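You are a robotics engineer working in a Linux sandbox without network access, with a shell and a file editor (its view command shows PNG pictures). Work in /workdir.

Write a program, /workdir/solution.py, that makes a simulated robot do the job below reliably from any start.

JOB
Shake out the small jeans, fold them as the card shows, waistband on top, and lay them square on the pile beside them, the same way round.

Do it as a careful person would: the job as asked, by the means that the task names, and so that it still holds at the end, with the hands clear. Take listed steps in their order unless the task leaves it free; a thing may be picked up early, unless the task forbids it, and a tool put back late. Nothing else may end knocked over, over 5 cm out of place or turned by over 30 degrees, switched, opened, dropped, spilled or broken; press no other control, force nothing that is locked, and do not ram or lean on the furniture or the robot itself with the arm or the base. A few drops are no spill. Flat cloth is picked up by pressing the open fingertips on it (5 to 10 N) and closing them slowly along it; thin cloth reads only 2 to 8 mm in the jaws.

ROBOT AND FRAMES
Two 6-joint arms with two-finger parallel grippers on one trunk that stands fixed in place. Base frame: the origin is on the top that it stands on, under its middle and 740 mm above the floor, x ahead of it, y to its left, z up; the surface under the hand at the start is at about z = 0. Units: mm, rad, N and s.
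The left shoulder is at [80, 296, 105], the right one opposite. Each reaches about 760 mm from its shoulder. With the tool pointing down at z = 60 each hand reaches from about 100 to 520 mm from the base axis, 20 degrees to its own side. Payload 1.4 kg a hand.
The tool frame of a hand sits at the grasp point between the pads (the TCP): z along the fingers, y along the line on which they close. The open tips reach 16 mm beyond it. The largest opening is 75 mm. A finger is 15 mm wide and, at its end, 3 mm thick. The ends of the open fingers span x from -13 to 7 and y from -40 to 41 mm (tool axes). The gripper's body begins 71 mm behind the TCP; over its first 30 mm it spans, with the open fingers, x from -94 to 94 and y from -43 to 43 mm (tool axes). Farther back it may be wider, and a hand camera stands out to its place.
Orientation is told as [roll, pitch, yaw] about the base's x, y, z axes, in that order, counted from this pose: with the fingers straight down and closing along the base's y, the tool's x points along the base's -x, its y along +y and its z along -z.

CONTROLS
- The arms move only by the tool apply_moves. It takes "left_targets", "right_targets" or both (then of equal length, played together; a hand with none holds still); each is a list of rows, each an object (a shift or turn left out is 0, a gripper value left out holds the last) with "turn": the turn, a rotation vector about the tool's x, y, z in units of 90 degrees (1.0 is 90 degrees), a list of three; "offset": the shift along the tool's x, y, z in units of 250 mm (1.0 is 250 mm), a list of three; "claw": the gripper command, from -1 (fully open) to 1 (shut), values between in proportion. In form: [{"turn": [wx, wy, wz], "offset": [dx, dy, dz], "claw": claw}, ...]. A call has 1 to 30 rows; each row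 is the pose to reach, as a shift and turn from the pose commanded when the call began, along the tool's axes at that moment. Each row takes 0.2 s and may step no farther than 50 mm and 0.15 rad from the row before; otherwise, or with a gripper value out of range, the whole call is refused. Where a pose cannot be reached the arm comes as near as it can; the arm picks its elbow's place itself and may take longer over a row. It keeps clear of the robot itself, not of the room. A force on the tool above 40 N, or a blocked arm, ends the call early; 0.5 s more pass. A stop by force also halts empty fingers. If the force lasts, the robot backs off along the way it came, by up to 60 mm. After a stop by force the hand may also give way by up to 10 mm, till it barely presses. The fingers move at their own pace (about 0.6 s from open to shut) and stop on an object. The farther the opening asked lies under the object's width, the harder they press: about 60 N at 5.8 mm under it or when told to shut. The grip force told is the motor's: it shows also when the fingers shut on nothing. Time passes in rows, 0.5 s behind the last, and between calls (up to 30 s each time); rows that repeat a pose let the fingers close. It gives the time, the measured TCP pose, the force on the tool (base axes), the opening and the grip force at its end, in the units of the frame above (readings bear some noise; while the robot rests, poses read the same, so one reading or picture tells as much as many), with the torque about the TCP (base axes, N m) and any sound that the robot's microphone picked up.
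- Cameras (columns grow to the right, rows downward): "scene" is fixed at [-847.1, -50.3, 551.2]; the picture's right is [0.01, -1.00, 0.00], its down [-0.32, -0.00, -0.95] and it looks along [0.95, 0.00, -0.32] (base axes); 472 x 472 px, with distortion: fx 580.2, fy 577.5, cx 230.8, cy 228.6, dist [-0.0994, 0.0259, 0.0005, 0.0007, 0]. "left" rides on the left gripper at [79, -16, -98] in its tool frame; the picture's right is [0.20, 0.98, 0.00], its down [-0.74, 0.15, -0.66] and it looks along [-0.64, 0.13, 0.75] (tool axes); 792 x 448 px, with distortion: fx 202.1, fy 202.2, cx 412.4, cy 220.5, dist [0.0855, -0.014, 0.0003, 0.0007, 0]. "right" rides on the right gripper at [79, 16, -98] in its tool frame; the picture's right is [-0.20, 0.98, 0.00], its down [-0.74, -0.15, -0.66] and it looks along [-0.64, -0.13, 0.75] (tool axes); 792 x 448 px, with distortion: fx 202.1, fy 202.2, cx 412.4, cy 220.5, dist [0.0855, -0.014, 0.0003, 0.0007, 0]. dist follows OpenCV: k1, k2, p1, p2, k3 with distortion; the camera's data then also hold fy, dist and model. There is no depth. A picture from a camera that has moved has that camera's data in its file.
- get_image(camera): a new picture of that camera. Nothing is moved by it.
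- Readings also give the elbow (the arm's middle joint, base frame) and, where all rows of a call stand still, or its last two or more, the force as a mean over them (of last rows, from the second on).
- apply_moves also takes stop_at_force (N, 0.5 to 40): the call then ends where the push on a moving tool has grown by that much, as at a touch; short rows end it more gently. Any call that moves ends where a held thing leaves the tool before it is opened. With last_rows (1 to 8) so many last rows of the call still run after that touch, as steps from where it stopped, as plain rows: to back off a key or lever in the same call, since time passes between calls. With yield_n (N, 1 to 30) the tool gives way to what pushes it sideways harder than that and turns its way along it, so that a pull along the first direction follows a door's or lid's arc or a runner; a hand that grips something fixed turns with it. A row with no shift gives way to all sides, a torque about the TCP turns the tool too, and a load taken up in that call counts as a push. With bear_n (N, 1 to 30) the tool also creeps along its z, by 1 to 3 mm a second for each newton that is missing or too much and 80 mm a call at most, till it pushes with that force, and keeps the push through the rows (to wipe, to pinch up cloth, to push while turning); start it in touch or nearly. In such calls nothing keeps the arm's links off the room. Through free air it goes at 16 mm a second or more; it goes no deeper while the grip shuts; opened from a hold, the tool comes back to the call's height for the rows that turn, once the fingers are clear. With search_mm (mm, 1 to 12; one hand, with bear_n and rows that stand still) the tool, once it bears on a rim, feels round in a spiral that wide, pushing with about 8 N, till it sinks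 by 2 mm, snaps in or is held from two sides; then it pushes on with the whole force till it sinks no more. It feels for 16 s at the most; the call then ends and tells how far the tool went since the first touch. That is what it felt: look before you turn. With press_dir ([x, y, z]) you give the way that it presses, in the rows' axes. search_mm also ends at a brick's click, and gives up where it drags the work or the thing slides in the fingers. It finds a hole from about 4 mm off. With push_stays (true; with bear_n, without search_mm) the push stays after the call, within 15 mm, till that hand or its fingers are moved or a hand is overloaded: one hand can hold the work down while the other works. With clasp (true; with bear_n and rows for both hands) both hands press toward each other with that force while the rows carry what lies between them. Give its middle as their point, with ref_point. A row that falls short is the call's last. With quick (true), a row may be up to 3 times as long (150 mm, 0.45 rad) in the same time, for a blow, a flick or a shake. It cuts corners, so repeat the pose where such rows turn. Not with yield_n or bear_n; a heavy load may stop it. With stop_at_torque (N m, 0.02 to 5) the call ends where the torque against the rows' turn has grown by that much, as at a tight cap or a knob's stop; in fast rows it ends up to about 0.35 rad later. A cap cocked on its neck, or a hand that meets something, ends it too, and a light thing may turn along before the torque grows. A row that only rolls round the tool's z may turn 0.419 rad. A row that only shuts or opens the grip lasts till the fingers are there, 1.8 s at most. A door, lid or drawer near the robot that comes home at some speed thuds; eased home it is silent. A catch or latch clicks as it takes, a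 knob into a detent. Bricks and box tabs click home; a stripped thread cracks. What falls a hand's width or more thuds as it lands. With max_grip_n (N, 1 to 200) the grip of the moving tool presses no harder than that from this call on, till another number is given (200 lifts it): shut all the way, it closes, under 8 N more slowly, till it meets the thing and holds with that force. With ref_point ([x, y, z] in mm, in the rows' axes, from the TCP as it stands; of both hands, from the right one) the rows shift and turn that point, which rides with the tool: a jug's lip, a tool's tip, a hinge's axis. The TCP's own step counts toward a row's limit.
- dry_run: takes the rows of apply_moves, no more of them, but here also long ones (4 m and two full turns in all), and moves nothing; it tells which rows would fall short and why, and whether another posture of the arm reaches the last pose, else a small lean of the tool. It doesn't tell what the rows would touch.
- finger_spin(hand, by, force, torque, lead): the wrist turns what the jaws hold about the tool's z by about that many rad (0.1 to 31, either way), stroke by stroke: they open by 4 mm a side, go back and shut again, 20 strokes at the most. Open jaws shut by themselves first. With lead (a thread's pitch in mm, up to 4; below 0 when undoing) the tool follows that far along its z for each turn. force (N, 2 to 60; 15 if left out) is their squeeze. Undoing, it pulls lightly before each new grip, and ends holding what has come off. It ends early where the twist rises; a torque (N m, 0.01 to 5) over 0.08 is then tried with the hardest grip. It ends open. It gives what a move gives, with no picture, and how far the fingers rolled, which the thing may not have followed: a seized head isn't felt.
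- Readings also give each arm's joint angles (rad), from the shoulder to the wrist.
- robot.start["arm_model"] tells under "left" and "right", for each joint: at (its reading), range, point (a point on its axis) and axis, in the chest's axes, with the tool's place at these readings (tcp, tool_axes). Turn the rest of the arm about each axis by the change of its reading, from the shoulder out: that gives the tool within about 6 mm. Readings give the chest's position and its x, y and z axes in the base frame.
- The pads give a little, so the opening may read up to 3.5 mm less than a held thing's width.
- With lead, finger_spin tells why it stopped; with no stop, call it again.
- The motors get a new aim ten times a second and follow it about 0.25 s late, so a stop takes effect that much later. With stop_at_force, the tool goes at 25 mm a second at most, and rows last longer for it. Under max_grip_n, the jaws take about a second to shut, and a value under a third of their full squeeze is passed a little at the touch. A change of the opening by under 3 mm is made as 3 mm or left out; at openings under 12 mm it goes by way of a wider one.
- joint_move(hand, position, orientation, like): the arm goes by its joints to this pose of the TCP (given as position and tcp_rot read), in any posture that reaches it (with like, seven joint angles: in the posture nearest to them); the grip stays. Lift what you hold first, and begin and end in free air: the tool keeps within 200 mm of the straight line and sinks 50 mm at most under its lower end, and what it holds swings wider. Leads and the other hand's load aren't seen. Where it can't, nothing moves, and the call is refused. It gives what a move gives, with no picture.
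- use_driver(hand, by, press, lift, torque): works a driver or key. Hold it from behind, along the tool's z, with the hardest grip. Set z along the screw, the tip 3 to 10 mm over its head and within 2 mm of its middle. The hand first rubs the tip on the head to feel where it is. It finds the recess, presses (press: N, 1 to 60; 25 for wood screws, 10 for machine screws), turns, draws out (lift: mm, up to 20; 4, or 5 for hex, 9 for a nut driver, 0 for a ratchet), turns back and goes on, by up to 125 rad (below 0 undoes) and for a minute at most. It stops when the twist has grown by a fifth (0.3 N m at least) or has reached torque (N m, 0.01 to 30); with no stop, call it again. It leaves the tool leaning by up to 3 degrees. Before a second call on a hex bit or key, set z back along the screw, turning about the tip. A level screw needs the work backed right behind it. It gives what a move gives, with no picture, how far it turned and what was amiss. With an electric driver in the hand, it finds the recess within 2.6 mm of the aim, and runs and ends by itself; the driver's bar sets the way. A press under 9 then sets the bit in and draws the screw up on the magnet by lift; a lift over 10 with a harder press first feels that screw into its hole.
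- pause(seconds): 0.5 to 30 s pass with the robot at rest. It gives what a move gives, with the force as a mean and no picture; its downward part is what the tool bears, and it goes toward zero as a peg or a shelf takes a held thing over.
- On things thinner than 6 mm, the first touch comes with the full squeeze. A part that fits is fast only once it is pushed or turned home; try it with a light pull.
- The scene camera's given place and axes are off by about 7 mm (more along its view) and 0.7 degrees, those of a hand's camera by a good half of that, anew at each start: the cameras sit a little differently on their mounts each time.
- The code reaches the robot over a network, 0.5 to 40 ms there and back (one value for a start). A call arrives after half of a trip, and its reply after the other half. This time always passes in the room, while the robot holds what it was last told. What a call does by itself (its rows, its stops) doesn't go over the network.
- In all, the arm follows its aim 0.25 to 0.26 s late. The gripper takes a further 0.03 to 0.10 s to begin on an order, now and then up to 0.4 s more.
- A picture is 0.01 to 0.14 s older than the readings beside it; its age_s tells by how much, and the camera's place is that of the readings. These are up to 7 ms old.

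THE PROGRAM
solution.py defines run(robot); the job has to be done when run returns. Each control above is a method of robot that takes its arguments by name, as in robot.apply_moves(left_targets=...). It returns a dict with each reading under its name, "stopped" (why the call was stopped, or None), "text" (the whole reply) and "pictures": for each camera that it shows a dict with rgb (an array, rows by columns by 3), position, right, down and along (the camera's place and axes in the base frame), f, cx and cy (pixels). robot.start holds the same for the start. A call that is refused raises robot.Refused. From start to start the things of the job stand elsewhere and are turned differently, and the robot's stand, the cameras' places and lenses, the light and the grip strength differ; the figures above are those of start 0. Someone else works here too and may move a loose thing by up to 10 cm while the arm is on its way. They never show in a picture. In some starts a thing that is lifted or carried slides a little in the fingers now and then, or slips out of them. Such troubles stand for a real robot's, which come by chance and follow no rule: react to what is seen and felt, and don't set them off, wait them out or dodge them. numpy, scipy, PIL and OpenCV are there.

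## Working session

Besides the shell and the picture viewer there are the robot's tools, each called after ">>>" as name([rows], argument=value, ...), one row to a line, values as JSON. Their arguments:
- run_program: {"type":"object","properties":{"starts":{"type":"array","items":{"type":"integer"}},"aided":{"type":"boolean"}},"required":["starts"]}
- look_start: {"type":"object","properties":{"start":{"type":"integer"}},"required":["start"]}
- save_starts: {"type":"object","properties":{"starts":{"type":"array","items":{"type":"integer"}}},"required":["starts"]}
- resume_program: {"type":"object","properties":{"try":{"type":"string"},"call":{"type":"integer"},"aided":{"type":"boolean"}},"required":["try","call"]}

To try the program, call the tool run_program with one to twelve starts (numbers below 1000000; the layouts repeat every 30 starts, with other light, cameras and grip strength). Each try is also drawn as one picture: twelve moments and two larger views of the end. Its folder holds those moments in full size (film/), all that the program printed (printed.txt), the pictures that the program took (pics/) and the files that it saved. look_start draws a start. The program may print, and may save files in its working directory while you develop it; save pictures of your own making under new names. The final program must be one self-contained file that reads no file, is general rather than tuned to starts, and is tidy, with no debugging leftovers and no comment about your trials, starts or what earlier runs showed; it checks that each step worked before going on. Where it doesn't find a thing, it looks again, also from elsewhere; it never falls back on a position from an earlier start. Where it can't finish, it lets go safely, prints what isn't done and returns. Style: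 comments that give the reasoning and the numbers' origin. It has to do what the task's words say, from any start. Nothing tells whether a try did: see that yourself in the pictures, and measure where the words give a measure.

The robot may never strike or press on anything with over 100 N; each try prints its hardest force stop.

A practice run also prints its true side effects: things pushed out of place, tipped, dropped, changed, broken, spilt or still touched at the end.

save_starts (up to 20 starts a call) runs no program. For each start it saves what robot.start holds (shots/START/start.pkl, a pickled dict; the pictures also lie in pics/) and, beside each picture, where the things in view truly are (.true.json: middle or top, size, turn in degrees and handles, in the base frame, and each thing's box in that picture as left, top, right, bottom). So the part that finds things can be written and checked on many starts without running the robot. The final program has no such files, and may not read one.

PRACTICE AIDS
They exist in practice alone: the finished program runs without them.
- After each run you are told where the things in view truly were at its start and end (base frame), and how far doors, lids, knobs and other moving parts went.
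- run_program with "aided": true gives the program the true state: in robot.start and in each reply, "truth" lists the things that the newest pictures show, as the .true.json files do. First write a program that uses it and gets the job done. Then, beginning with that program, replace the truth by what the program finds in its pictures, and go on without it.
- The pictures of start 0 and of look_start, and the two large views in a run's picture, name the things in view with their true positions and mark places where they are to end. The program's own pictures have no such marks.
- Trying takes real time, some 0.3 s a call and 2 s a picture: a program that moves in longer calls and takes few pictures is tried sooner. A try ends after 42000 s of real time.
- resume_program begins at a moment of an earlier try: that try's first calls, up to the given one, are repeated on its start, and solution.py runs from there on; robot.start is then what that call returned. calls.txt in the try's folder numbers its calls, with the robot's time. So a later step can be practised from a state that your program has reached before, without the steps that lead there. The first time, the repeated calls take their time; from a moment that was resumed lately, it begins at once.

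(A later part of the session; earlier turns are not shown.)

```bash
cd /workdir && cat dev/vis.py dev/see.py dev/view.py dev/cal.py dev/pv.py dev/tagpics.py dev/tools.py dev/fake.py; ls runs | tail -30; df -h /workdir | tail -1
```

```text
# ---------------------------------------------------------------- camera geometry
def axes_of(pic):
    return np.array([pic["right"], pic["down"], pic["along"]], float)


def project(pic, points):
    c = (np.asarray(points, float) - pic["position"]) @ axes_of(pic).T
    depth = c[..., 2]
    x, y = c[..., 0] / np.maximum(depth, 1e-6), c[..., 1] / np.maximum(depth, 1e-6)
    k1, k2, p1, p2, k3 = pic["dist"]
    r2 = x * x + y * y
    g = 1 + r2 * (k1 + r2 * (k2 + r2 * k3))
    u = pic["f"] * (x * g + 2 * p1 * x * y + p2 * (r2 + 2 * x * x)) + pic["cx"]
    v = pic["fy"] * (y * g + p1 * (r2 + 2 * y * y) + 2 * p2 * x * y) + pic["cy"]
    bad = (depth < 1) | (r2 > 4.4)
    return np.stack([np.where(bad, -1e4, u), np.where(bad, -1e4, v)], -1)


def rays(pic, pixels):
    K = np.array([[pic["f"], 0, pic["cx"]], [0, pic["fy"], pic["cy"]], [0, 0, 1]])
    n = cv2.undistortPointsIter(np.asarray(pixels, float).reshape(-1, 1, 2), K, np.array(pic["dist"], float),
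                                None, None, (cv2.TERM_CRITERIA_COUNT, 20, 0)).reshape(-1, 2)
    return np.c_[n, np.ones(len(n))] @ axes_of(pic)


def on_plane(pic, pixels, z):
    d = rays(pic, pixels)
    return pic["position"] + d * ((z - pic["position"][2]) / d[:, 2])[:, None]

# What the hand hides of the right camera's picture with the jaws nearly shut (pixels).
HAND_OUTLINE = np.array([(390, 196), (430, 180), (508, 280), (526, 330), (562, 328), (562, 448), (284, 448), (284, 360),
                         (330, 328), (334, 293)])


def unhidden(side, shape):
    """Where a hand's picture shows the room."""
    free = np.ones(shape[:2], np.uint8)
    cv2.fillPoly(free, [HAND_OUTLINE * [-1, 1] + [825, 0] if side == "left" else HAND_OUTLINE], 0)
    free[[0, 1, -2, -1]] = free[:, [0, 1, -2, -1]] = 0
    return free


class Chart:
    """The work area seen from above, at 2 mm a cell: rows run along x, columns along y."""
    CELL, LOW, HIGH = 2.0, np.array([-60.0, -760.0]), np.array([760.0, 420.0])
    POINTS = np.stack(np.meshgrid(np.arange(LOW[0], HIGH[0], CELL), np.arange(LOW[1], HIGH[1], CELL), indexing="ij"), -1)

    def __init__(self, pic, z=6.0):
        rgb = cv2.GaussianBlur(pic["rgb"].astype(np.float32), (0, 0), 0.6)
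        free = unhidden(pic["camera"], rgb.shape)
        uv = project(pic, np.dstack([self.POINTS, np.full(self.POINTS.shape[:2], z)])).astype(np.float32)
        self.rgb = cv2.remap(rgb, uv, None, cv2.INTER_LINEAR)
        self.seen = cv2.remap(free, uv, None, cv2.INTER_NEAREST) > 0
        self.seen &= np.linalg.norm(self.POINTS - pic["position"][:2], axis=-1) < 2.0 * pic["position"][2]
        blue = np.log((self.rgb[..., 2] + 8) / (self.rgb[..., 0] + 8))
        light = self.rgb.sum(-1)
        self.blue = blue - np.median(blue[self.seen & (light > np.percentile(light[self.seen], 70))])
        self.denim = self.seen & (ndimage.gaussian_filter(self.blue, 0.7) > 0.14)

    def at(self, layer, points):
        cells = (np.asarray(points) - self.LOW) / self.CELL
        return ndimage.map_coordinates(layer.astype(np.float32), np.moveaxis(cells, -1, 0), order=1)



def find_corner(chart, near, along, hand, within=45.0, turn=0.45, spread=np.radians(102)):
    """A corner of denim on the table: its place, the bearing of the edge that runs from it, and how well it fits.

    The second edge lies spread further round, to the left where hand is 1 and to the right where it is -1.
    """
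    sign = np.where(chart.seen, np.clip((chart.blue - 0.11) / 0.07, -1, 1), 0.0)
    first, second = np.arange(4, 70, 5.0)[:, None], np.arange(4, 45, 5.0)[:, None]
    rim = np.r_[first * [1, 0], second * heading(spread)]
    inward = np.r_[first * 0 + [0, 1], second * 0 - left_of(heading(spread))]
    probes = np.concatenate([rim + d * inward for d in (-7, -2, 2, 7)] + [[[-6, -6], [-10, -3], [-3, -10]]]) * [1, hand]
    want = np.r_[np.repeat([-1, -1, 1, 1], len(rim)), -3, -3, -3]
    corner, angle = np.asarray(near, float), along
    for step, far, swing in ((4.0, within, turn), (0.7, 5.0, 0.1)):
        grid = np.arange(-far, far + 0.1, step)
        places = corner + np.stack(np.meshgrid(grid, grid), -1).reshape(-1, 2)
        angles = angle + np.arange(-swing, swing + 0.01, step / 50)
        fit = np.array([chart.at(sign, places[:, None] + probes @ turn_about(2, a)[:2, :2].T) @ want for a in angles])
        i, j = np.unravel_index(fit.argmax(), fit.shape)
        corner, angle = places[j], angles[i]
    return corner, angle, fit.max() / abs(want).sum()

def viewpoint(rig, side, points, opening=14.0, avoid=(), floor=110.0):
    """A posture from which the hand's camera sees all these points, from as near and as steeply as it can."""
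    lens, points, other = rig.robot.start["pictures"][side], np.asarray(points, float), rig.balls(OTHER[side])
    free = ndimage.distance_transform_edt(np.pad(unhidden(side, lens["rgb"].shape), 1))

    def merit(q):
        place, axes = camera_pose(side, *fk(side, q))
        sight = points - place[:, None]
        far = np.linalg.norm(sight, axis=-1)
        uv = project(dict(lens, position=0, right=[1, 0, 0], down=[0, 1, 0], along=[0, 0, 1]), sight @ np.swapaxes(axes, 1, 2))
        margin = ndimage.map_coordinates(free, [uv[..., 1], uv[..., 0]], order=0)
        balls, radii = arm_balls(side, q)
        balls = balls[:, None, 16:] - place[:, None, None]
        along = np.clip((balls * sight[:, :, None]).sum(-1) / far[..., None] ** 2, 0, 1)
        hidden = (np.linalg.norm(balls - along[..., None] * sight[:, :, None], axis=-1) < radii[16:]).any(-1)
        sharp = (-sight[..., 2] / far) ** 2 * 400 / np.maximum(far, 220)
        value = (np.clip(margin / 20, 0, 1) * ~hidden * (3 + sharp)).mean(-1) - 0.1 * abs(q - rig.aim[side]).max(-1)
        for taken in avoid:
            value -= np.maximum(1 - np.linalg.norm(place - taken, axis=-1) / 120, 0)
        return np.where(rig.room.clearance(side, q, opening, other, floor, False) > 22, value, -9)

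    rng = np.random.default_rng(0)
    q = rng.uniform([-1.0, -1.2, -1.0, -1.6, -1.2, -1.95], [1.0, 0.8, 1.0, -0.12, 1.2, 1.95], (2500, 6))
    q[:, 0] += bearing(points.mean(0) - BASE[side])
    for spread in (0.3, 0.2, 0.1, 0.0):
        best = q[np.argsort(-merit(q))[:12]]
        q = np.vstack([best, np.clip(np.repeat(best, 50, 0) + rng.normal(0, spread, (600, 6)), Q_LOW + 0.03, Q_HIGH - 0.03)])
    log(' view', best[0].round(2), merit(best[:1]).round(2), camera_pose(side, *fk(side, best[0]))[0].round())
    return best[0]


# ------------------------------------------------------------------ calibration
# The hand lies degrees from where it is read, which is centimetres in a picture
# from 40 cm. The table's mottling must look the same from every posture; that
# gives the joints' hidden angles, and with them the true camera and fingertips.
def moved(pic, error):
    """The picture with its camera shifted (mm) and turned (rad), both in base axes."""
    right, down, along = axes_of(pic) @ rotmat(error[3:]).T
    return dict(pic, position=pic["position"] + error[:3], right=right, down=down, along=along)


def camera_error(side, q, bias, shift, mount):
    """How a hand's camera lies off its told pose, with a further bias and shift on top of those known."""
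    p0, R0 = as_read(side, q)
    p1, R1 = fk(side, q + bias)
    off = camera_pose(side, p1 + shift + R1 @ mount[:3], R1)[0] - camera_pose(side, p0, R0)[0]
    return np.r_[off, rotvec(R1 @ rotmat(mount[3:]) @ R0.T)]


def grain(chart):
    """The mottling of the bare table, and where it shows."""
    light = np.log(chart.rgb.sum(-1) + 20)
    bare = (chart.seen & (ndimage.gaussian_filter(light, 1) > np.percentile(light[chart.seen], 75) - 0.42)
            & (abs(ndimage.gaussian_filter(chart.blue, 1.5)) < 0.07))
    bare = cv2.erode(bare.astype(np.float32), np.ones((9, 9)))
    fine, broad = (cv2.GaussianBlur(light * bare, (0, 0), s) / (cv2.GaussianBlur(bare, (0, 0), s) + 1e-4) for s in (1.2, 4))
    spots = (fine - broad) * bare
    return np.clip(spots / (np.sqrt((spots ** 2).sum() / (bare.sum() + 1)) + 1e-6), -3, 3).astype(np.float32), bare


def same_spots(a, b, search, half=20):
    """Pairs of places where two charts show the same patch of table."""
    pairs, wide = [], half + search
    for i in range(wide, a[0].shape[0] - wide, half):
        for j in range(wide, a[0].shape[1] - wide, half):
            patch = np.s_[i - half:i + half + 1, j - half:j + half + 1]
            if min(a[1][patch].mean(), b[1][patch].mean()) < 0.5:
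                continue
            fit = cv2.matchTemplate(b[0][i - wide:i + wide + 1, j - wide:j + wide + 1], a[0][patch], cv2.TM_CCORR_NORMED)
            r, c = np.unravel_index(fit.argmax(), fit.shape)
            if fit[r, c] > 0.35 and 0 < r < 2 * search and 0 < c < 2 * search:
                peak = [(v[0] - v[2]) / (2 * (v[0] + v[2]) - 4 * v[1] - 1e-9) for v in (fit[r - 1:r + 2, c], fit[r, c - 1:c + 2])]
                pairs.append([Chart.POINTS[i, j], Chart.POINTS[i, j] + Chart.CELL * (np.array([r, c]) - search + peak)])
    return np.reshape(pairs, (-1, 2, 2))


def calibrate(rig, side, pics, known=()):
    """Find an arm's bias from pictures taken before any was known; returns them corrected, or None.

    The first picture is the one from the start. Corrected pictures of the other hand tie the two arms together.
    """
    home = pics[0]["joints"]
    level = 4.0 if known else 1e-3
    spread = np.r_[1e-4, 0.008, 0.008, 0.05, 0.05, 0.05, level, level, 4.0, [2.0] * 3, [0.005] * 3]     # as the robot's data tell

    def model(x):
        # The fingertips are read nearly right where the arm starts, which ties the chart to the base.
        x = x * spread
        return x[:6], fk(side, home)[0] - fk(side, home + x[:6])[0] + x[6:9], x[9:]

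    def corrected(x):
        return [moved(p, camera_error(side, p["joints"], *model(x))) for p in pics] + list(known)

    def gaps(x):
        now = corrected(x)
        return np.concatenate([hit(now[i], a) - hit(now[j], b) for i, j, a, b in links])

    def hit(pic, sight):
        d = sight @ axes_of(pic)
        return (pic["position"] - d * pic["position"][2] / d[:, 2:])[:, :2]

    def misfit(x, scale):
        g = gaps(x) / scale
        size = np.linalg.norm(g, axis=1, keepdims=True) + 1e-9
        return np.r_[0.5 * (g / size * np.sqrt(np.log1p(size ** 2))).ravel(), x]

    x = np.zeros(len(spread))
    for search, scales in ((32, (12.0, 4.0)), (10, (2.5,)), (5, (1.5,))):
        now = corrected(x)
        grains = [grain(Chart(p, 0.0)) for p in now]
        links = []
        for i in range(len(now)):
            for j in range(min(i, len(pics))):
                pairs = same_spots(grains[i], grains[j], search)
                sights = [(np.c_[pairs[:, k], np.zeros(len(pairs))] - p["position"]) @ axes_of(p).T for k, p in enumerate((now[i], now[j]))]
                links.append((i, j, *sights))
        if sum(len(link[2]) for link in links) < 25:
            return None
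        for scale in scales:
            x = least_squares(misfit, x, args=(scale,), max_nfev=30).x
    size = np.linalg.norm(gaps(x), axis=1)
    log('calibration', side, len(size), np.median(size).round(2), np.degrees(model(x)[0]).round(1), model(x)[1].round(1), (x * spread)[6:9].round(1), (model(x)[2] * ([1] * 3 + [57.3] * 3)).round(1))
    if np.median(size) > 4.0:
        return None
    now = corrected(x)
    BIAS[side], SHIFT[side], rig.mount[side] = model(x)
    return now[:len(pics)]
# pv.py RUN idx frame starts : plan views of right cam picture idx in lane ('L') or pile ('P') frame
exec(open('/workdir/dev/tools.py').read())
from tagpics import tagged
run,specs,fr=sys.argv[1],sys.argv[2].split(','),sys.argv[3]; ims=[]; S=float(os.environ.get('S',1.2)); cam=os.environ.get('C','right')
for s,spec in [(s,p) for s in sys.argv[4:] for p in specs]:
    tag,nth,cam=(spec.split(':')+['right'])[:3]; f=tagged(run,s,tag,cam,int(nth))
    if f is None: ims.append(None); continue
    p=load(f)
    if fr=='P':
        L=int(s)%30; m=np.array([459,-445.] if L==0 else [529,-516.] if L in(8,12,20) else [494,-481.]); X=heading(np.radians(-45)); hw,hh=170,180; z=float(os.environ.get('Z',100))
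    else:
        X=heading(np.radians(-54)); x0,x1,hh=map(int,os.environ.get('B','-26,534,150').split(',')); xm=(x0+x1)/2; hw=(x1-x0)/2; m=np.array([254+103,103-254])/2**.5+(xm-254)*X; z=float(os.environ.get('Z',15))
    Y=left_of(X); a,b=np.meshgrid(np.arange(-hw,hw,1/S),np.arange(hh,-hh,-1/S)); P=np.concatenate([m+a[...,None]*X+b[...,None]*Y,np.full(a.shape+(1,),z)],-1)
    uv=project(p,P).astype(np.float32); im=cv2.remap(p['rgb'][:,:,::-1],uv[...,0],uv[...,1],cv2.INTER_CUBIC); im=cv2.convertScaleAbs(im,alpha=float(os.environ.get('G',1.3)))
    px=lambda a,b:(int((a+hw)*S),int((hh-b)*S))
    if fr=='P': cv2.rectangle(im,px(-93,120),px(93,-120),(0,255,255),1)
    else:
        for x in range(0,520,100): cv2.putText(im,str(x),px(x-xm,-hh+5),0,.4,(0,0,255)); cv2.drawMarker(im,px(x-xm,0),(0,255,255),0,6)
    cv2.putText(im,s+' '+spec,(3,14),0,.5,(0,0,255),1); ims.append(im)
k=int(os.environ.get('K',3)); z=[i for i in ims if i is not None][0]*0; ims=[z if i is None else i for i in ims]
while len(ims)%k: ims.append(ims[0]*0)
cv2.imwrite('/workdir/tmp/'+os.environ.get('O','a')+'.png',np.vstack([np.hstack(ims[i:i+k]) for i in range(0,len(ims),k)]))
# tagpics.py RUN tag cam nth start... -> prints the picture files taken just before the nth log line starting with tag
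import sys,glob
def tagged(run,s,tag,cam,nth):
    d=f'/workdir/runs/{run}_start{s}'; fs=sorted(glob.glob(f'{d}/pics/*_{cam}.png'))[1:]; k=-1; out=[]
    for l in open(d+'/log.txt'):
        if f' pic {cam}' in l: k+=1
        if l.startswith(tag): out.append(fs[k])
    return out[nth] if -len(out)<=nth<len(out) else None
if __name__=='__main__':
    for s in sys.argv[5:]: print(tagged(sys.argv[1],s,sys.argv[2],sys.argv[3],int(sys.argv[4])))
import sys,json,pickle,glob,os
exec(open('/workdir/dev/base.py').read()); exec(open('/workdir/dev/vis.py').read())
np.set_printoptions(precision=2,suppress=True,linewidth=170)
def load(f):
    d=json.load(open(f[:-4]+'.json')); d={k:(np.array(v) if isinstance(v,list) else v) for k,v in d.items()}
    d['rgb']=cv2.imread(f)[:,:,::-1].copy()
    c=os.path.dirname(f)+'/../cams.pkl'
    d['camera']=f[:-4].split('_')[-1]
    if os.path.exists(c) and not f.endswith('scene.png'):
        for k,v in pickle.load(open(c,'rb')):
            if np.abs(k-d['position']).max()<0.11: d.update(v)
    return d
def plan(pic,z=0,x=(-250,750),y=(-750,450),s=1.0,grid=100):
    X,Y=np.meshgrid(np.arange(x[1],x[0],-1/s),np.arange(y[1],y[0],-1/s),indexing='ij')
    uv=project(pic,np.stack([X,Y,np.full_like(X,z)],-1)).astype(np.float32)
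    im=cv2.remap(pic['rgb'][:,:,::-1],uv[...,0],uv[...,1],cv2.INTER_CUBIC)
    if grid:
        o=im.copy()
        for gx in range(-1000,1000,grid):
            r=int((x[1]-gx)*s); cv2.line(o,(0,r),(9999,r),(0,255,255),1); cv2.putText(im,str(gx),(2,r-2),0,.4,(0,0,255)); cv2.putText(o,str(gx),(2,r-2),0,.4,(0,0,255))
            c=int((y[1]-gx)*s); cv2.line(o,(c,0),(c,9999),(0,255,255),1); cv2.putText(im,str(gx),(c+2,12),0,.4,(0,0,255)); cv2.putText(o,str(gx),(c+2,12),0,.4,(0,0,255))
        im=cv2.addWeighted(im,.7,o,.3,0)
    return im
def mark(im,p,x=(-250,750),y=(-750,450),s=1.0,col=(0,0,255),txt=None):
    q=(int((y[1]-p[1])*s),int((x[1]-p[0])*s)); cv2.circle(im,q,3,col,-1)
    if txt: cv2.putText(im,txt,q,0,.45,col)
# kinematic stand-in for the robot: checks that the program runs, no cloth
import sys,os,pickle,json,runpy,time,numpy as np
st=int(sys.argv[1]); d=f'/workdir/tmp/fake_start{st}'; os.makedirs(d,exist_ok=True); os.chdir(d)
G=runpy.run_path('/workdir/solution.py')
OLD=runpy.run_path('/workdir/dev/base_v1.py')
class Fake:
    class Refused(Exception): pass
    def __init__(s):
        s.start=pickle.load(open(f'/workdir/shots/{st%30}/start.pkl','rb')); T={}
        for c in('scene','left','right'):
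            for t in json.load(open(f'/workdir/shots/{st%30}/pics/000_{c}.true.json'))['things']: T[t['name'],t['centre'][2]]=t
        s.start['truth']=list(T.values()); s.s=dict(s.start)
    def apply_moves(s,quick=False,**k):
        s.s=dict(s.s); txt=''
        for side in('left','right'):
            rows=k.get(side+'_targets')
            if not rows: continue
            p0=np.array(s.s[side+'_position']); R0=G['rpy'](*s.s[side+'_tcp_rot'])
            pp,RR=p0,R0; assert len(rows)<=30
            for i,r in enumerate(rows):
                p=p0+R0@np.array(r['offset'])*250; R=R0@G['rotmat'](np.array(r['turn'])*np.pi/2); q,m=OLD['ik'](side,p,R)
                if m<-0.02: txt+=f' reach {side} {i} {m:.2f}'
                k3=3 if quick else 1
                assert np.linalg.norm(p-pp)<=50*k3 and np.linalg.norm(G['rotvec'](RR.T@R))<=.15*k3,(i,np.linalg.norm(p-pp),np.linalg.norm(G['rotvec'](RR.T@R)))
                pp,RR=p,R
            g=1 if side=='right' else -1
            s.s[side+'_position']=p; s.s[side+'_tcp_rot']=G['Rotation'].from_matrix(R@G['TOOL_DOWN']).as_euler('xyz')
            s.s[side+'_joint angles']=[g*q[0],q[1],0,q[2]+np.pi/2,q[3]+np.pi/2,g*q[4]+np.pi/2,g*q[5]]; s.s[side+'_gripper_width']=max(8,round(37.5*(1-r['claw'])))
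            n=len(rows)
        s.s['t']=round(s.s['t']+n*.2+.5,1); s.s['text']=txt; return s.s
    def get_image(s,camera): return {'pictures':{camera:s.start['pictures'][camera]},'truth':s.start['truth']}
    def pause(s,seconds): return s.s
G['run'](Fake())
021_start282
021_start318
021_start352
021_start42
021_start78
021_start8
022_start112
022_start144
022_start175
022_start190
022_start210
022_start248
022_start282
022_start318
022_start352
022_start42
022_start78
022_start8
023_start112
023_start144
023_start175
023_start190
023_start210
023_start248
023_start282
023_start318
023_start352
023_start42
023_start78
023_start8
/dev/vda        252G  2.4G   79G   3% /
```

```bash
cd /workdir && cat dev/e17.py; ls runs/022_start318 runs/022_start318/pics | head -100; python3 dev/pv.py 022 "END:0" P 8 78 144 190 248 318
```

```text
LAZ=D(-54); LX=heading(LAZ); LY=left_of(LX); L0=UV(254,103,0)[:2]; LEAN=D(33); GRIP=flip_for(LX,-LY)@turn_about(1,-LEAN)
def LP(x,z,y=0): return at_height(L0+(x-254)*LX+y*LY,z)
def lane(k): k=np.array(k,float); return np.round([(k[:2]-L0)@LX+254,(k[:2]-L0)@LY,k[2]]).astype(int).tolist()
def CK(x,z,tilt,yaw=0,w=(6,.15,.15),sl=3,y=0): return (LP(x,z,y),facing(LAZ+D(yaw),D(-tilt)),w,sl)
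def state(rig,tag,*cams):
    snaps(rig,*cams); t=jeans_truth(rig); log('S',tag,'tip',lane(rig.tip(side)),[lane(k) for k in t['own_corners']+[t['neck']]],[lane(k)[:2] for k in t['corners']],t['top_z'],rig.width(side))
def put_down(rig,kind):
    K=[A_(320,60,330,35,-50,.5,10),A_(390,5,230,45,-75),A_(445,-15,150,45,-85),A_(452,25,105,45,-90),A_(452,70,60,45,-95),A_(452,88,20,45,-95,(10,2,2),3)]
    if kind: K=[A_(200,80,480,35,-10,.5,12)]+K
    q,i=glide(rig,side,K,tag='put'); rig.follow({side:q[:i[-4]+1]},40); state(rig,'wall','left'); rig.follow({side:q[i[-4]:]},30); state(rig,'put','left')
def stroke(rig,on):
    a=rig.aim[side]; V3=at_height(V,0)
    if on: rig.play({side:[(a,30.),(shifted(side,a,V3*12-8*UP),50.)]+[pressed(side,shifted(side,a,V3*k-12*UP),-1.5*UP) for k in (24,36,48,60)]+[shifted(side,a,V3*60+k*UP) for k in (20,60)]+[shifted(side,a,V3*30+100*UP)]})
    else: rig.play({side:[(a,30.),(shifted(side,a,V3*14),60.),shifted(side,a,V3*18+6*UP)]+[shifted(side,a,V3*18+k*UP) for k in (30,65,100)]})
def band_fit(ch,c,out,reach=150.):
    """the edge facing out near c: its +y end, its direction, its length"""
    P=ch.POINTS[ndimage.binary_opening(ch.denim,iterations=2)]
    for k in range(2):
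        l=left_of(out); s,t=(P-c)@l,(P-c)@out; keep=(t>-70)&(t<45)&(abs(s)<reach); s,t=s[keep],t[keep]
        bins=np.arange(-40,41,5.); top=np.array([t[abs(s-x)<2.5].max(initial=-99) for x in bins]); ok=top>-99
        if ok.sum()<5: return c,out,(0,0)
        f=least_squares(lambda x:x[0]+x[1]*bins[ok]-top[ok],[0,0],loss='soft_l1',f_scale=1.5).x; c=c+f[0]*out; out=unit(out-f[1]*l)
    l=left_of(out); s,t=(P-c)@l,(P-c)@out; s=s[(t>-25)&(t<-6)&(abs(s)<100)]; ends=np.percentile(s,[1,99]); log(' band',top.round(),ends.round(),np.degrees(bearing(out)).round())
    return c,out,ends
def path(yaw,late,pull):
    return [CK(20,660,115,yaw),CK(130,590,100,yaw),CK(260-30*(1-pull),495,75,(yaw+late)/2),CK(380-50*(1-pull),392,45,late),CK(470-50*(1-pull),300,25,late),CK(510-35*(1-pull),238,10,late),
            CK(465,245,0),CK(390,220,-15),CK(300,145,-30),CK(255,70,-40),CK(240,28,-45,0,(10,2,2),1.5)]
def lay(rig,par,again):
    Kn=path(*par)
    q,i=glide(rig,side,[CK(300,170,-25,0,.5,8),CK(380,330,30,0,(2,.1,.1),8),CK(230,560,90,0,(2,.1,.1),8),Kn[0]] if again else [CK(420,150,10,0,(2,.1,.1),8),CK(350,340,35,0,(2,.1,.1),8),CK(220,580,95,0,(2,.1,.1),8),Kn[0]],tag='up',grip=GRIP.T); rig.follow({side:q})
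    if not again: shake(rig,side,n=2)
    q,i=glide(rig,side,Kn,tag='lay',grip=GRIP.T); rig.play({side:[q[0]]*3}); off=settle(rig,side,tries=1); state(rig,f'hang{par}','scene','left')
    q=q+off*np.linspace(1,.15,len(q))[:,None]
    rig.follow({side:q[:i[2]+1]},32); state(rig,'hem','left'); rig.follow({side:q[i[2]:i[5]+1]},34); state(rig,'mid','left'); rig.follow({side:q[i[5]:]},30); state(rig,'end','left')
def carry(rig,E,out,d,h,force,lean):
    m,v=rig.room.pile[:2]; top=rig.room.pile[4]; u=-left_of(v); F=flip_for(out,-LY); G=F@turn_about(1,-lean); T=lambda t,z,s=-12:at_height(m+v*t+u*s,top+z)
    C=lambda az,tilt:facing(az,D(-tilt))@G; a0,a1=bearing(out),bearing(v); g=lambda t,z:at_height(E-t*out,z); W=(1,4,1)
    rest=[(g(75,130),C(a0,20),W,5),(g(170,225),C(a0-.2,0),W,6),(g(250,325),C((a0+a1)/2,0),(.3,2,.3),6),(T(-120,245),C(a1,0),W,3),(T(-105,185),C(a1,15),W,2),(T(-40,135),C(a1,25),W,2),(T(35,95),C(a1,40),W,2),(T(80,55),C(a1,55),3,1.5),(T(98,22),C(a1,60),3,1.5)]
    back=-rest[-1][1][:,2]; rest+=[(rest[-1][0]+back*60+10*UP,C(a1,60),2,3),(rest[-1][0]+back*70+110*UP,C(a1,40),.3,6)]
    q,i=nip(rig,side,E,out,d,17.,h,rest,75.,F,force,tag='all',lean=lean,end=22.)
    def tell(tag,*c):
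        snaps(rig,*c); t=jeans_truth(rig); P=lambda k:np.round([(np.array(k[:2])-m)@v,(np.array(k[:2])-m)@u,k[2]-top]).astype(int).tolist()
        log('P',tag,'tip',P(rig.tip('right')),[P(k) for k in t['own_corners']+[t['neck']]],[P(k)[:2] for k in t['corners']],t['top_z']-top,rig.width(side))
    rig.follow({side:q[:i[3]+1]},32); off=settle(rig,side,tries=1); tell('over','left')
    q[i[3]:]+=off*np.linspace(1,0,len(q)-i[3])[:,None]
    rig.follow({side:q[i[3]:i[8]+1]},24); tell('down','left')
    rig.play({side:[(shifted(side,rig.aim[side],8*UP),42.)]*2}); rig.follow({side:q[i[8]+1:]},25); tell('free','left')
    see(rig,m,v,150,125,100.); log('END',jeans_truth(rig))
@guarded
def run(robot):
    rig,N,fake=opening_steps(robot); kind=N%3
    up=[[A_(300,70,340,35,-50,.5,10)],[A_(300,70,340,35,-50,.5,10),A_(190,80,500,35,-10,.5,12)],[A_(300,70,400,35,-40,.5,10),TOP]][kind]
    q=regrip(rig,D(10),28.,16.,fake,up); rig.follow({side:q})
    if kind: shake(rig,side,n=1)
    state(rig,'lift','left','scene'); put_down(rig,kind); stroke(rig,N//3%2)
    grips=[(28,7,60),(36,10,70),(62,0,50),(30,12,60)]
    for k in range(3):
        pic=see(rig,UV(400,20,0)[:2],U,130,110,15.); state(rig,'flat','left'); B,A,neck=truth3(rig); c=(neck*.5+(A+B)*.25)[:2]
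        c,out,ends=(UV(465,30,0)[:2],U,(-55,55)) if fake else band_fit(Chart(pic,14.),c,U)
        d,h,W0=grips[(N//6+N%2*2+k)%4]; E=c+left_of(out)*(ends[1]-34)
        q,i=nip(rig,side,E,out,d,9.,h+.01,[],W0,flip_for(out,-LY),7.,tag=f'top{d},{h}',lean=LEAN); rig.follow({side:list(q)+[shifted(side,q[-1],50*UP-at_height(out*15,0))]},30)
        state(rig,'nipped','left','right'); B,A,neck=truth3(rig)
        if fake or min(A[2],B[2])>55 and rig.width(side)>4.2: break
        rig.follow({side:[shifted(side,q[0],8*UP)]},30); let_go(rig,side,[q[-1],shifted(side,q[-1],50*UP)],60)
    pars=[(0,0,1),(-20,0,0),(20,-15,1),(0,15,0)]
    for j in range(2): lay(rig,pars[(N+j)%4],j)
    p,R=fk(side,rig.aim[side]); t=tip_of(side,rig.aim[side]); b=-at_height(LX,0); q,i=glide(rig,side,[(t+b*25+6*UP,R,3,2),(t+b*55+25*UP,R,3,2),(t+b*60+85*UP,R,.3,6)],tag='off')
    rig.play({side:[(shifted(side,rig.aim[side],8*UP),42.)]*2+list(q)})
    see(rig,LP(250,0,-10)[:2],LX,240,110,15.); state(rig,'free','left'); B,A,neck=truth3(rig); E=(neck*.3+(A+B)*.35)[:2]
    if fake: E=LP(240,0,0)[:2]
    carry(rig,E,-LX,28.,8.,8.,LEAN)
runs/022_start318:
cal.pkl
calls.txt
cams.pkl
film
film.png
log.txt
pics
printed.txt
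solution.py

runs/022_start318/pics:
000_left.json
000_left.png
000_right.json
000_right.png
000_scene.json
000_scene.png
004_right.json
004_right.png
006_right.json
006_right.png
009_right.json
009_right.png
011_right.json
011_right.png
015_left.json
015_left.png
018_left.json
018_left.png
020_left.json
020_left.png
023_left.json
023_left.png
037_right.json
037_right.png
042_right.json
042_right.png
044_right.json
044_right.png
048_scene.json
048_scene.png
052_left.json
052_left.png
054_right.json
054_right.png
056_right.json
056_right.png
062_right.json
062_right.png
064_right.json
064_right.png
067_right.json
067_right.png
069_right.json
069_right.png
076_scene.json
076_scene.png
077_left.json
077_left.png
079_left.json
079_left.png
081_left.json
081_left.png
084_left.json
084_left.png
089_scene.json
089_scene.png
090_left.json
090_left.png
092_left.json
092_left.png
094_left.json
094_left.png
097_left.json
097_left.png
100_right.json
100_right.png
101_left.json
101_left.png
105_right.json
105_right.png
107_right.json
107_right.png
109_scene.json
109_scene.png
110_left.json
110_left.png
113_left.json
113_left.png
115_left.json
115_left.png
117_left.json
117_left.png
121_left.json
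121_left.png
123_right.json
123_right.png
```

View /workdir/tmp/a.png

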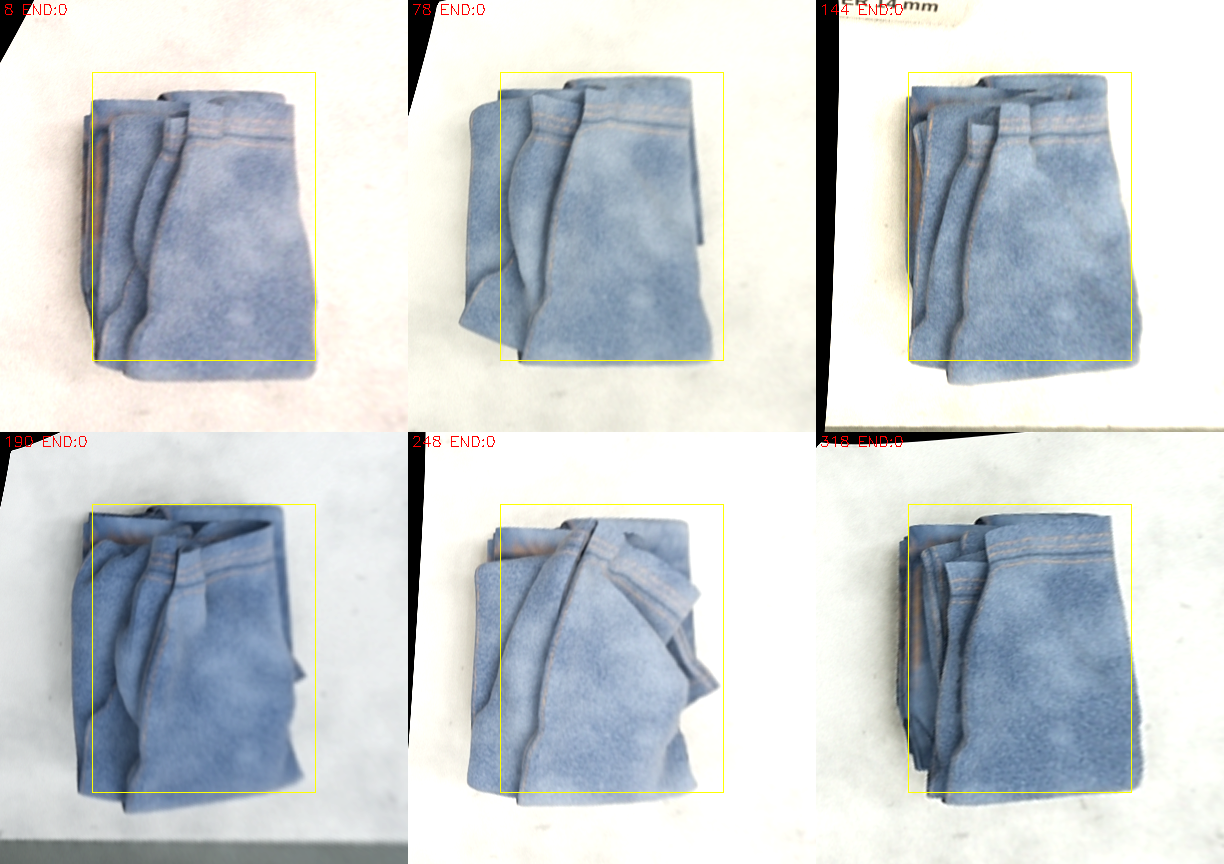

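View /workdir/runs/022_start318/film.png

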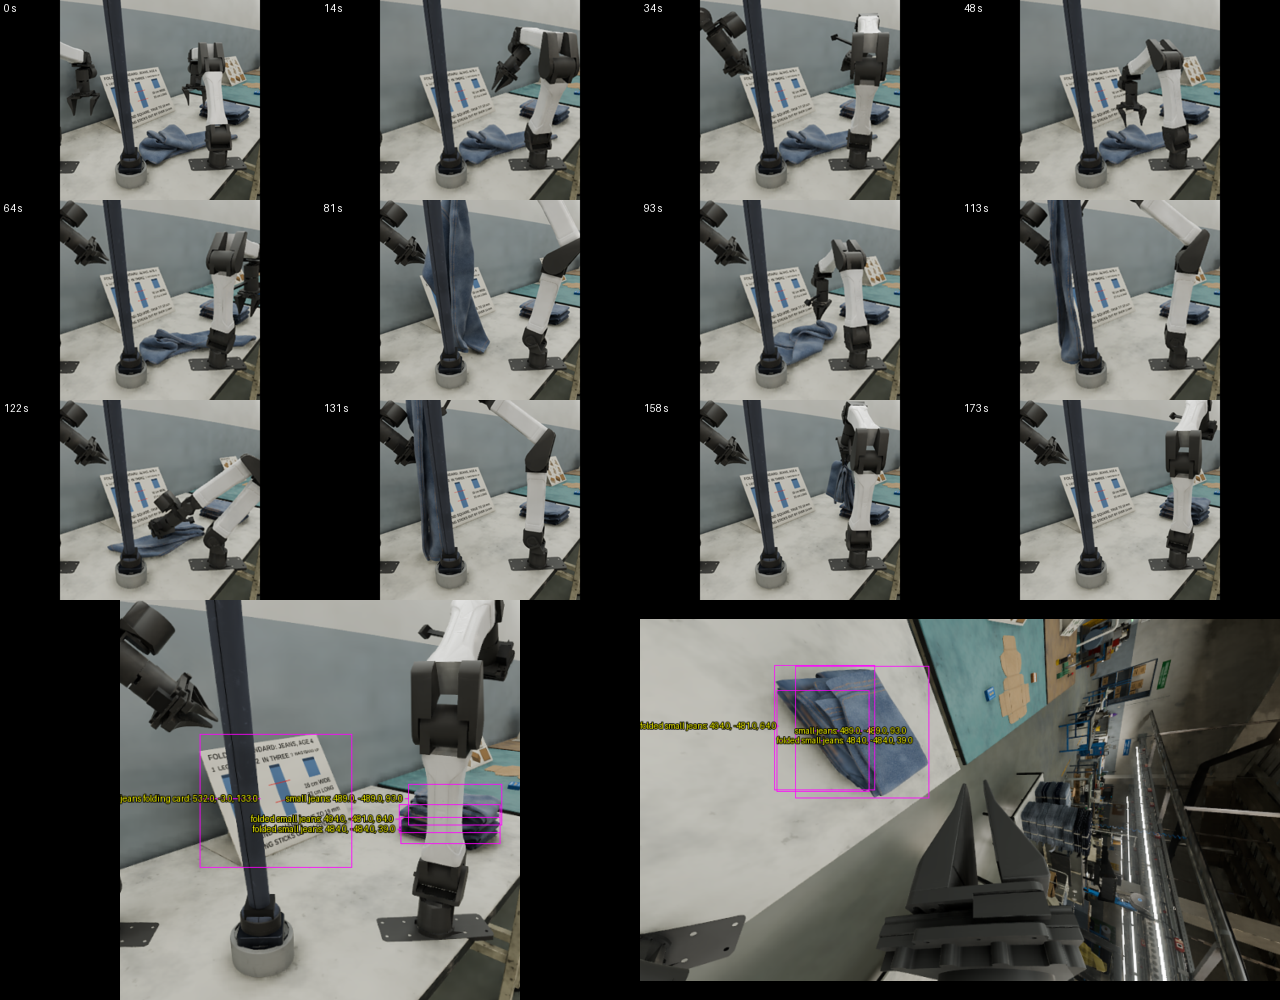

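```bash
cd /workdir && grep -h "^END" runs/022_start318/log.txt runs/022_start8/log.txt | cut -c1-900; ls start0/pics
```

```text
END {'name': 'small jeans', 'centre': [489.0, -489.0, 93.0], 'corners': [[490.0, -366.0, 86.0], [347.0, -514.0, 88.0], [470.0, -625.0, 98.0], [616.0, -447.0, 89.0]], 'top_z': 126.0, 'own_corners': [[426.0, -529.0, 83.0], [409.0, -501.0, 79.0], [528.0, -389.0, 114.0], [492.0, -386.0, 106.0]], 'lies_open': 0.22, 'neck': [598.0, -445.0, 101.0]}
END {'name': 'small jeans', 'centre': [523.0, -526.0, 95.0], 'corners': [[533.0, -403.0, 92.0], [383.0, -540.0, 99.0], [499.0, -670.0, 98.0], [648.0, -500.0, 96.0]], 'top_z': 135.0, 'own_corners': [[473.0, -564.0, 79.0], [455.0, -558.0, 82.0], [576.0, -435.0, 133.0], [561.0, -433.0, 121.0]], 'lies_open': 0.22, 'neck': [647.0, -498.0, 88.0]}
000_left.json
000_left.png
000_right.json
000_right.png
000_scene.json
000_scene.png
```

```bash
cd /workdir && K=2 S=1.1 python3 dev/pv.py 022 "S free:0" L 8 78 144 190 248 318; for s in 8 78 144 190 248 318; do echo == $s; grep -h "^S \|^HELD\|^LAY\|^HANG" runs/022_start$s/log.txt | sed 's/\], \[/][/g; s/, /,/g' | cut -c1-130; done
```

```text
== 8
HELD 7.3 err [-2.   6.3 -2.1]
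HELD B 4.0 err [ 7.1 -2.2 -1.1] tilt 8.5
HANG [[7,-11,-7][39,13,-178][16,10,-75]] 3.6
LAY 213.0 [[453,-98,24][466,-103,33][431,106,5][449,-9,7]] 0.42
HELD both 8.6 err [ 5.2  1.5 -2.9]
S hangR55 tip [15,3,652] [[-50,-17,18][-6,-62,25][16,-28,649][8,-21,650][68,-21,626]] [[-60,-29][-13,-80][74,-15][55,73]] 662.0 7.
S hem tip [254,2,494] [[10,-42,12][43,-76,9][258,-23,503][251,-16,502][323,13,473]] [[42,-83][319,5][301,53][39,59]] 507.0 7.3
S mid tip [514,1,241] [[21,-47,13][51,-78,9][513,-18,258][510,-9,254][574,43,213]] [[49,-85][500,-51][568,58][43,55]] 258.0 6.9
S end tip [250,1,40] [[21,-47,13][51,-78,9][239,-17,55][244,-13,45][257,72,18]] [[49,-85][439,-114][470,23][43,55]] 64.0 6.9
S hangR85 tip [18,4,655] [[-43,-53,22][0,-59,24][30,-17,651][19,-15,654][73,13,635]] [[-47,-47][-4,-73][76,20][35,79]] 667.0 6.9
S hem tip [256,0,500] [[19,-68,10][47,-75,4][263,-25,509][257,-17,508][317,35,485]] [[37,36][19,-68][251,-65][286,69]] 514.0 6.9
S mid tip [516,3,242] [[27,-68,15][54,-74,5][515,-16,259][512,-6,256][568,58,217]] [[27,-68][507,-41][568,66][46,36]] 259.0 6.9
S end tip [249,3,44] [[27,-68,14][54,-74,5][238,-16,57][242,-12,47][252,66,12]] [[27,-68][418,-125][468,41][46,36]] 64.0 6.9
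S free tip [159,65,336] [[27,-68,15][54,-74,5][240,-34,33][239,-50,19][251,61,15]] [[27,-68][423,-127][467,40][46,36]] 51.0 13.9
HELD all 11.2 err [ 7.5  0.3 -2.4] tilt 13.2
== 78
HELD 7.7 err [-0.2  2.3 -4.4]
HELD B 5.4 err [10.5 -1.8 -4.1] tilt 8.0
HANG [[11,-2,-4][45,23,-175][20,17,-73]] 5.3
LAY 213.0 [[452,-97,23][460,-100,36][449,111,7][453,-6,8]] 0.45
HELD both 7.8 err [ 6.   1.7 -4.7]
S hangR110 tip [18,4,656] [[-44,-82,28][49,-69,28][22,6,661][23,2,659][4,95,645]] [[-50,-75][49,-75][70,61][-14,90]] 662.0 7.8
S hem tip [258,-3,504] [[47,-75,8][86,-59,7][263,-11,517][260,-14,515][259,83,480]] [[47,-75][256,-77][304,46][96,40]] 519.0 7.2
S mid tip [518,-1,244] [[48,-73,8][87,-57,6][517,-10,260][513,-10,258][558,66,195]] [[48,-73][488,-92][551,72][78,27]] 265.0 7.2
S end tip [249,6,42] [[48,-72,8][87,-56,5][239,-1,51][244,-3,49][259,54,10]] [[48,-72][415,-166][491,35][78,28]] 62.0 5.1
S hangR55 tip [15,4,652] [[-69,-54,19][11,-48,17][11,-6,655][9,-6,653][33,91,646]] [[-72,-47][13,-54][69,76][13,97]] 656.0 5.1
S hem tip [254,-3,490] [[3,-81,9][44,-53,6][254,-12,501][251,-13,500][255,84,466]] [[30,14][3,-81][246,-74][264,81]] 502.0 5.1
S mid tip [510,0,242] [[15,-88,9][53,-55,5][508,-8,258][505,-7,257][533,76,201]] [[15,-88][481,-67][540,71][42,14]] 262.0 5.1
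S end tip [245,2,43] [[15,-88,9][52,-54,5][234,-4,51][239,-6,50][253,52,7]] [[15,-88][385,-167][474,22][69,44]] 63.0 5.1
S free tip [223,44,379] [[15,-88,9][52,-54,5][232,-28,27][219,-60,33][252,51,13]] [[15,-88][386,-166][473,23][69,44]] 54.0 14.2
HELD all 11.5 err [ 6.4  2.6 -3.4] tilt 13.3
== 144
HELD 5.9 err [-3.   4.1 -0.2]
HELD B 4.2 err [ 7.  -2.3  0.9] tilt 9.4
HANG [[7,-6,-12][33,31,-185][11,21,-82]] 3.8
LAY 207.0 [[452,-97,23][460,-100,30][433,104,4][447,-7,8]] 0.43
HELD both 7.8 err [ 5.5 -0.9 -0.7]
S hangR85 tip [14,5,649] [[-12,-4,6][25,-67,25][24,-7,641][12,-2,642][68,14,612]] [[-45,-34][23,-91][68,55][31,93]] 650.0 7.6
S hem tip [257,-1,495] [[52,-23,3][119,-32,1][265,-20,498][255,-9,497][322,5,457]] [[69,-55][248,-87][297,60][62,81]] 501.0 7.6
S mid tip [511,3,241] [[43,-22,11][134,-32,1][510,-14,254][507,0,248][580,15,203]] [[43,-22][473,-102][580,30][69,80]] 254.0 7.3
S end tip [250,3,42] [[43,-22,11][134,-32,1][242,-9,52][248,-2,39][255,74,20]] [[43,-22][455,-107][477,31][69,80]] 61.0 7.6
S hangR110 tip [18,5,653] [[-7,-35,11][56,-58,24][32,2,645][19,2,648][53,65,631]] [[-26,-56][76,-62][64,57][9,91]] 656.0 7.3
S hem tip [254,-4,500] [[10,-48,7][123,-18,1][266,-20,504][253,-11,504][303,52,476]] [[10,-48][247,-87][302,60][41,55]] 509.0 7.3
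S mid tip [514,1,243] [[23,-50,8][128,-16,1][512,-16,255][510,-1,250][571,48,210]] [[23,-50][474,-81][571,57][43,56]] 255.0 7.3
S end tip [250,3,45] [[23,-49,8][128,-16,1][244,-9,56][247,0,41][250,69,17]] [[23,-49][421,-122][465,57][43,56]] 62.0 7.3
S free tip [189,30,347] [[23,-49,8][128,-16,1][242,-26,34][237,-43,21][247,65,16]] [[23,-49][426,-123][463,58][43,56]] 48.0 14.3
HELD all 12.6 err [ 9.8 -5.2  5.6] tilt 13.1
== 190
HELD 8.6 err [-2.5  6.1 -0.4]
HELD B 5.7 err [ 5.3 -0.5  0.6] tilt 8.8
HANG [[2,-9,-9][32,24,-180][10,17,-78]] 3.5
LAY 182.0 [[453,-96,24][458,-102,35][424,74,2][449,-8,12]] 0.42
HELD both 7.3 err [2.1 0.3 3.1]
S hangR55 tip [17,3,652] [[-36,-35,19][44,-22,26][17,-19,644][-8,25,644][46,53,652]] [[-74,-2][3,-63][63,-32][42,67]] 665.0 6.8
S hem tip [255,3,495] [[27,-57,6][110,0,7][258,-19,497][236,25,484][276,65,487]] [[27,-57][245,-73][283,61][52,43]] 508.0 6.8
S mid tip [514,4,244] [[36,-55,6][117,0,7][511,-17,256][505,26,231][555,53,224]] [[36,-55][524,-23][555,53][64,45]] 264.0 6.8
S end tip [246,3,44] [[37,-54,6][117,0,7][237,-12,57][251,11,14][252,70,14]] [[37,-54][399,-139][463,38][65,45]] 65.0 6.5
S hangR85 tip [17,5,651] [[-42,-60,17][55,-26,22][25,-6,640][-19,26,642][28,71,643]] [[-72,-34][17,-66][65,55][6,75]] 655.0 6.5
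S hem tip [255,-3,500] [[40,-84,9][114,20,7][262,-24,501][231,22,489][261,69,485]] [[40,-84][251,-76][267,64][56,51]] 512.0 6.5
S mid tip [515,3,245] [[43,-81,9][117,20,7][512,-19,256][511,32,230][561,52,218]] [[43,-81][482,-63][556,60][61,53]] 264.0 6.5
S end tip [245,6,46] [[43,-81,9][117,20,7][237,-9,59][250,17,17][252,75,15]] [[43,-81][403,-142][461,37][61,53]] 66.0 6.2
S free tip [184,-4,337] [[43,-81,9][117,20,7][240,-5,71][241,4,21][253,75,16]] [[43,-81][404,-143][461,37][61,53]] 71.0 14.3
HELD all 10.8 err [ 8.6  3.2 -4.3] tilt 12.6
== 248
HELD 7.0 err [ 0.1  3.2 -3.7]
HELD B 5.4 err [ 7.2 -0.8 -2.5] tilt 8.6
HANG [[6,-12,-6][47,15,-176][16,9,-76]] 5.2
LAY 191.0 [[453,-98,24][465,-103,36][440,83,2][457,-10,13]] 0.43
HELD both 7.2 err [ 2.7  0.2 -0.2]
S hangR110 tip [18,5,654] [[-21,-64,34][45,-67,28][21,-3,656][-9,12,660][28,78,620]] [[-54,-57][58,-66][57,50][4,83]] 671.0 6.7
S hem tip [258,-1,498] [[61,-63,9][89,-54,4][264,-14,510][239,15,506][272,77,459]] [[61,-63][262,-72][278,71][83,37]] 523.0 6.7
S mid tip [519,0,242] [[64,-60,14][90,-52,6][519,-9,258][516,29,246][566,58,187]] [[64,-60][495,-72][555,71][88,41]] 271.0 6.7
S end tip [251,2,40] [[63,-59,14][89,-52,6][240,-8,48][240,-3,14][299,77,19]] [[63,-59][433,-130][471,57][88,41]] 62.0 6.7
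S hangR55 tip [16,3,653] [[-43,-63,33][31,-59,22][12,-17,655][-7,18,663][51,72,618]] [[-71,-31][31,-66][61,45][31,85]] 670.0 6.7
S hem tip [256,-1,494] [[39,-70,7][52,-47,8][258,-14,503][242,24,500][288,75,444]] [[65,48][39,-72][253,-70][282,81]] 516.0 6.7
S mid tip [517,2,243] [[48,-72,8][58,-46,8][517,-6,258][515,34,248][559,61,176]] [[48,-73][494,-53][548,75][73,51]] 271.0 6.7
S end tip [247,3,43] [[47,-71,8][58,-46,8][237,-7,51][235,2,16][303,75,16]] [[47,-71][417,-140][456,46][73,51]] 64.0 6.7
S free tip [114,41,313] [[47,-71,8][58,-46,8][237,2,56][230,-1,18][304,74,16]] [[47,-71][418,-141][456,46][73,51]] 62.0 13.7
HELD all 11.7 err [10.4  4.4 -7.9] tilt 12.3
== 318
HELD 7.2 err [-1.9  2.5 -3.2]
HELD B 3.6 err [ 7.4 -3.8 -1.4] tilt 7.9
HANG [[9,-1,-6][33,33,-201][20,26,-102]] 3.6
LAY 218.0 [[454,-99,25][462,-98,31][390,107,14][431,8,17]] 0.38
HELD both 5.5 err [ 2.6  0.7 -4.1]
S hangR85 tip [15,7,649] [[-7,-12,7][19,-79,28][18,3,648][19,-1,633][67,11,608]] [[-36,-48][15,-96][61,62][27,94]] 652.0 5.2
S hem tip [257,-2,496] [[90,2,2][119,-33,1][261,-12,502][260,-18,488][319,24,452]] [[62,-59][257,-78][315,29][37,82]] 502.0 5.2
S mid tip [515,0,242] [[97,8,2][122,-33,1][512,-8,253][508,-17,242][580,30,195]] [[67,-54][578,8][575,37][35,79]] 253.0 5.2
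S end tip [247,2,39] [[97,8,2][122,-33,1][237,-4,45][253,-11,47][244,49,13]] [[71,-57][455,-85][458,65][34,79]] 55.0 4.9
S hangR110 tip [18,6,655] [[-8,-28,14][40,-72,28][24,6,655][26,3,641][67,35,625]] [[-15,-63][61,-74][58,58][10,86]] 660.0 5.1
S hem tip [254,-1,497] [[8,-45,8][116,-27,1][257,-9,504][260,-16,491][309,43,464]] [[8,-45][263,-69][309,43][24,61]] 504.0 5.1
S mid tip [515,0,245] [[19,-43,8][122,-26,1][512,-9,256][509,-17,245][583,25,200]] [[19,-43][579,2][577,31][32,65]] 256.0 5.1
S end tip [247,3,45] [[20,-42,8][122,-26,1][237,-3,51][252,-9,53][249,45,12]] [[20,-42][445,-92][458,60][32,65]] 60.0 4.9
S free tip [164,-7,277] [[20,-42,8][122,-26,1][241,-45,36][257,-77,27][246,42,15]] [[20,-42][453,-93][455,60][32,65]] 51.0 13.9
HELD all 10.5 err [15.5  2.3 -4.8] tilt 11.1
```

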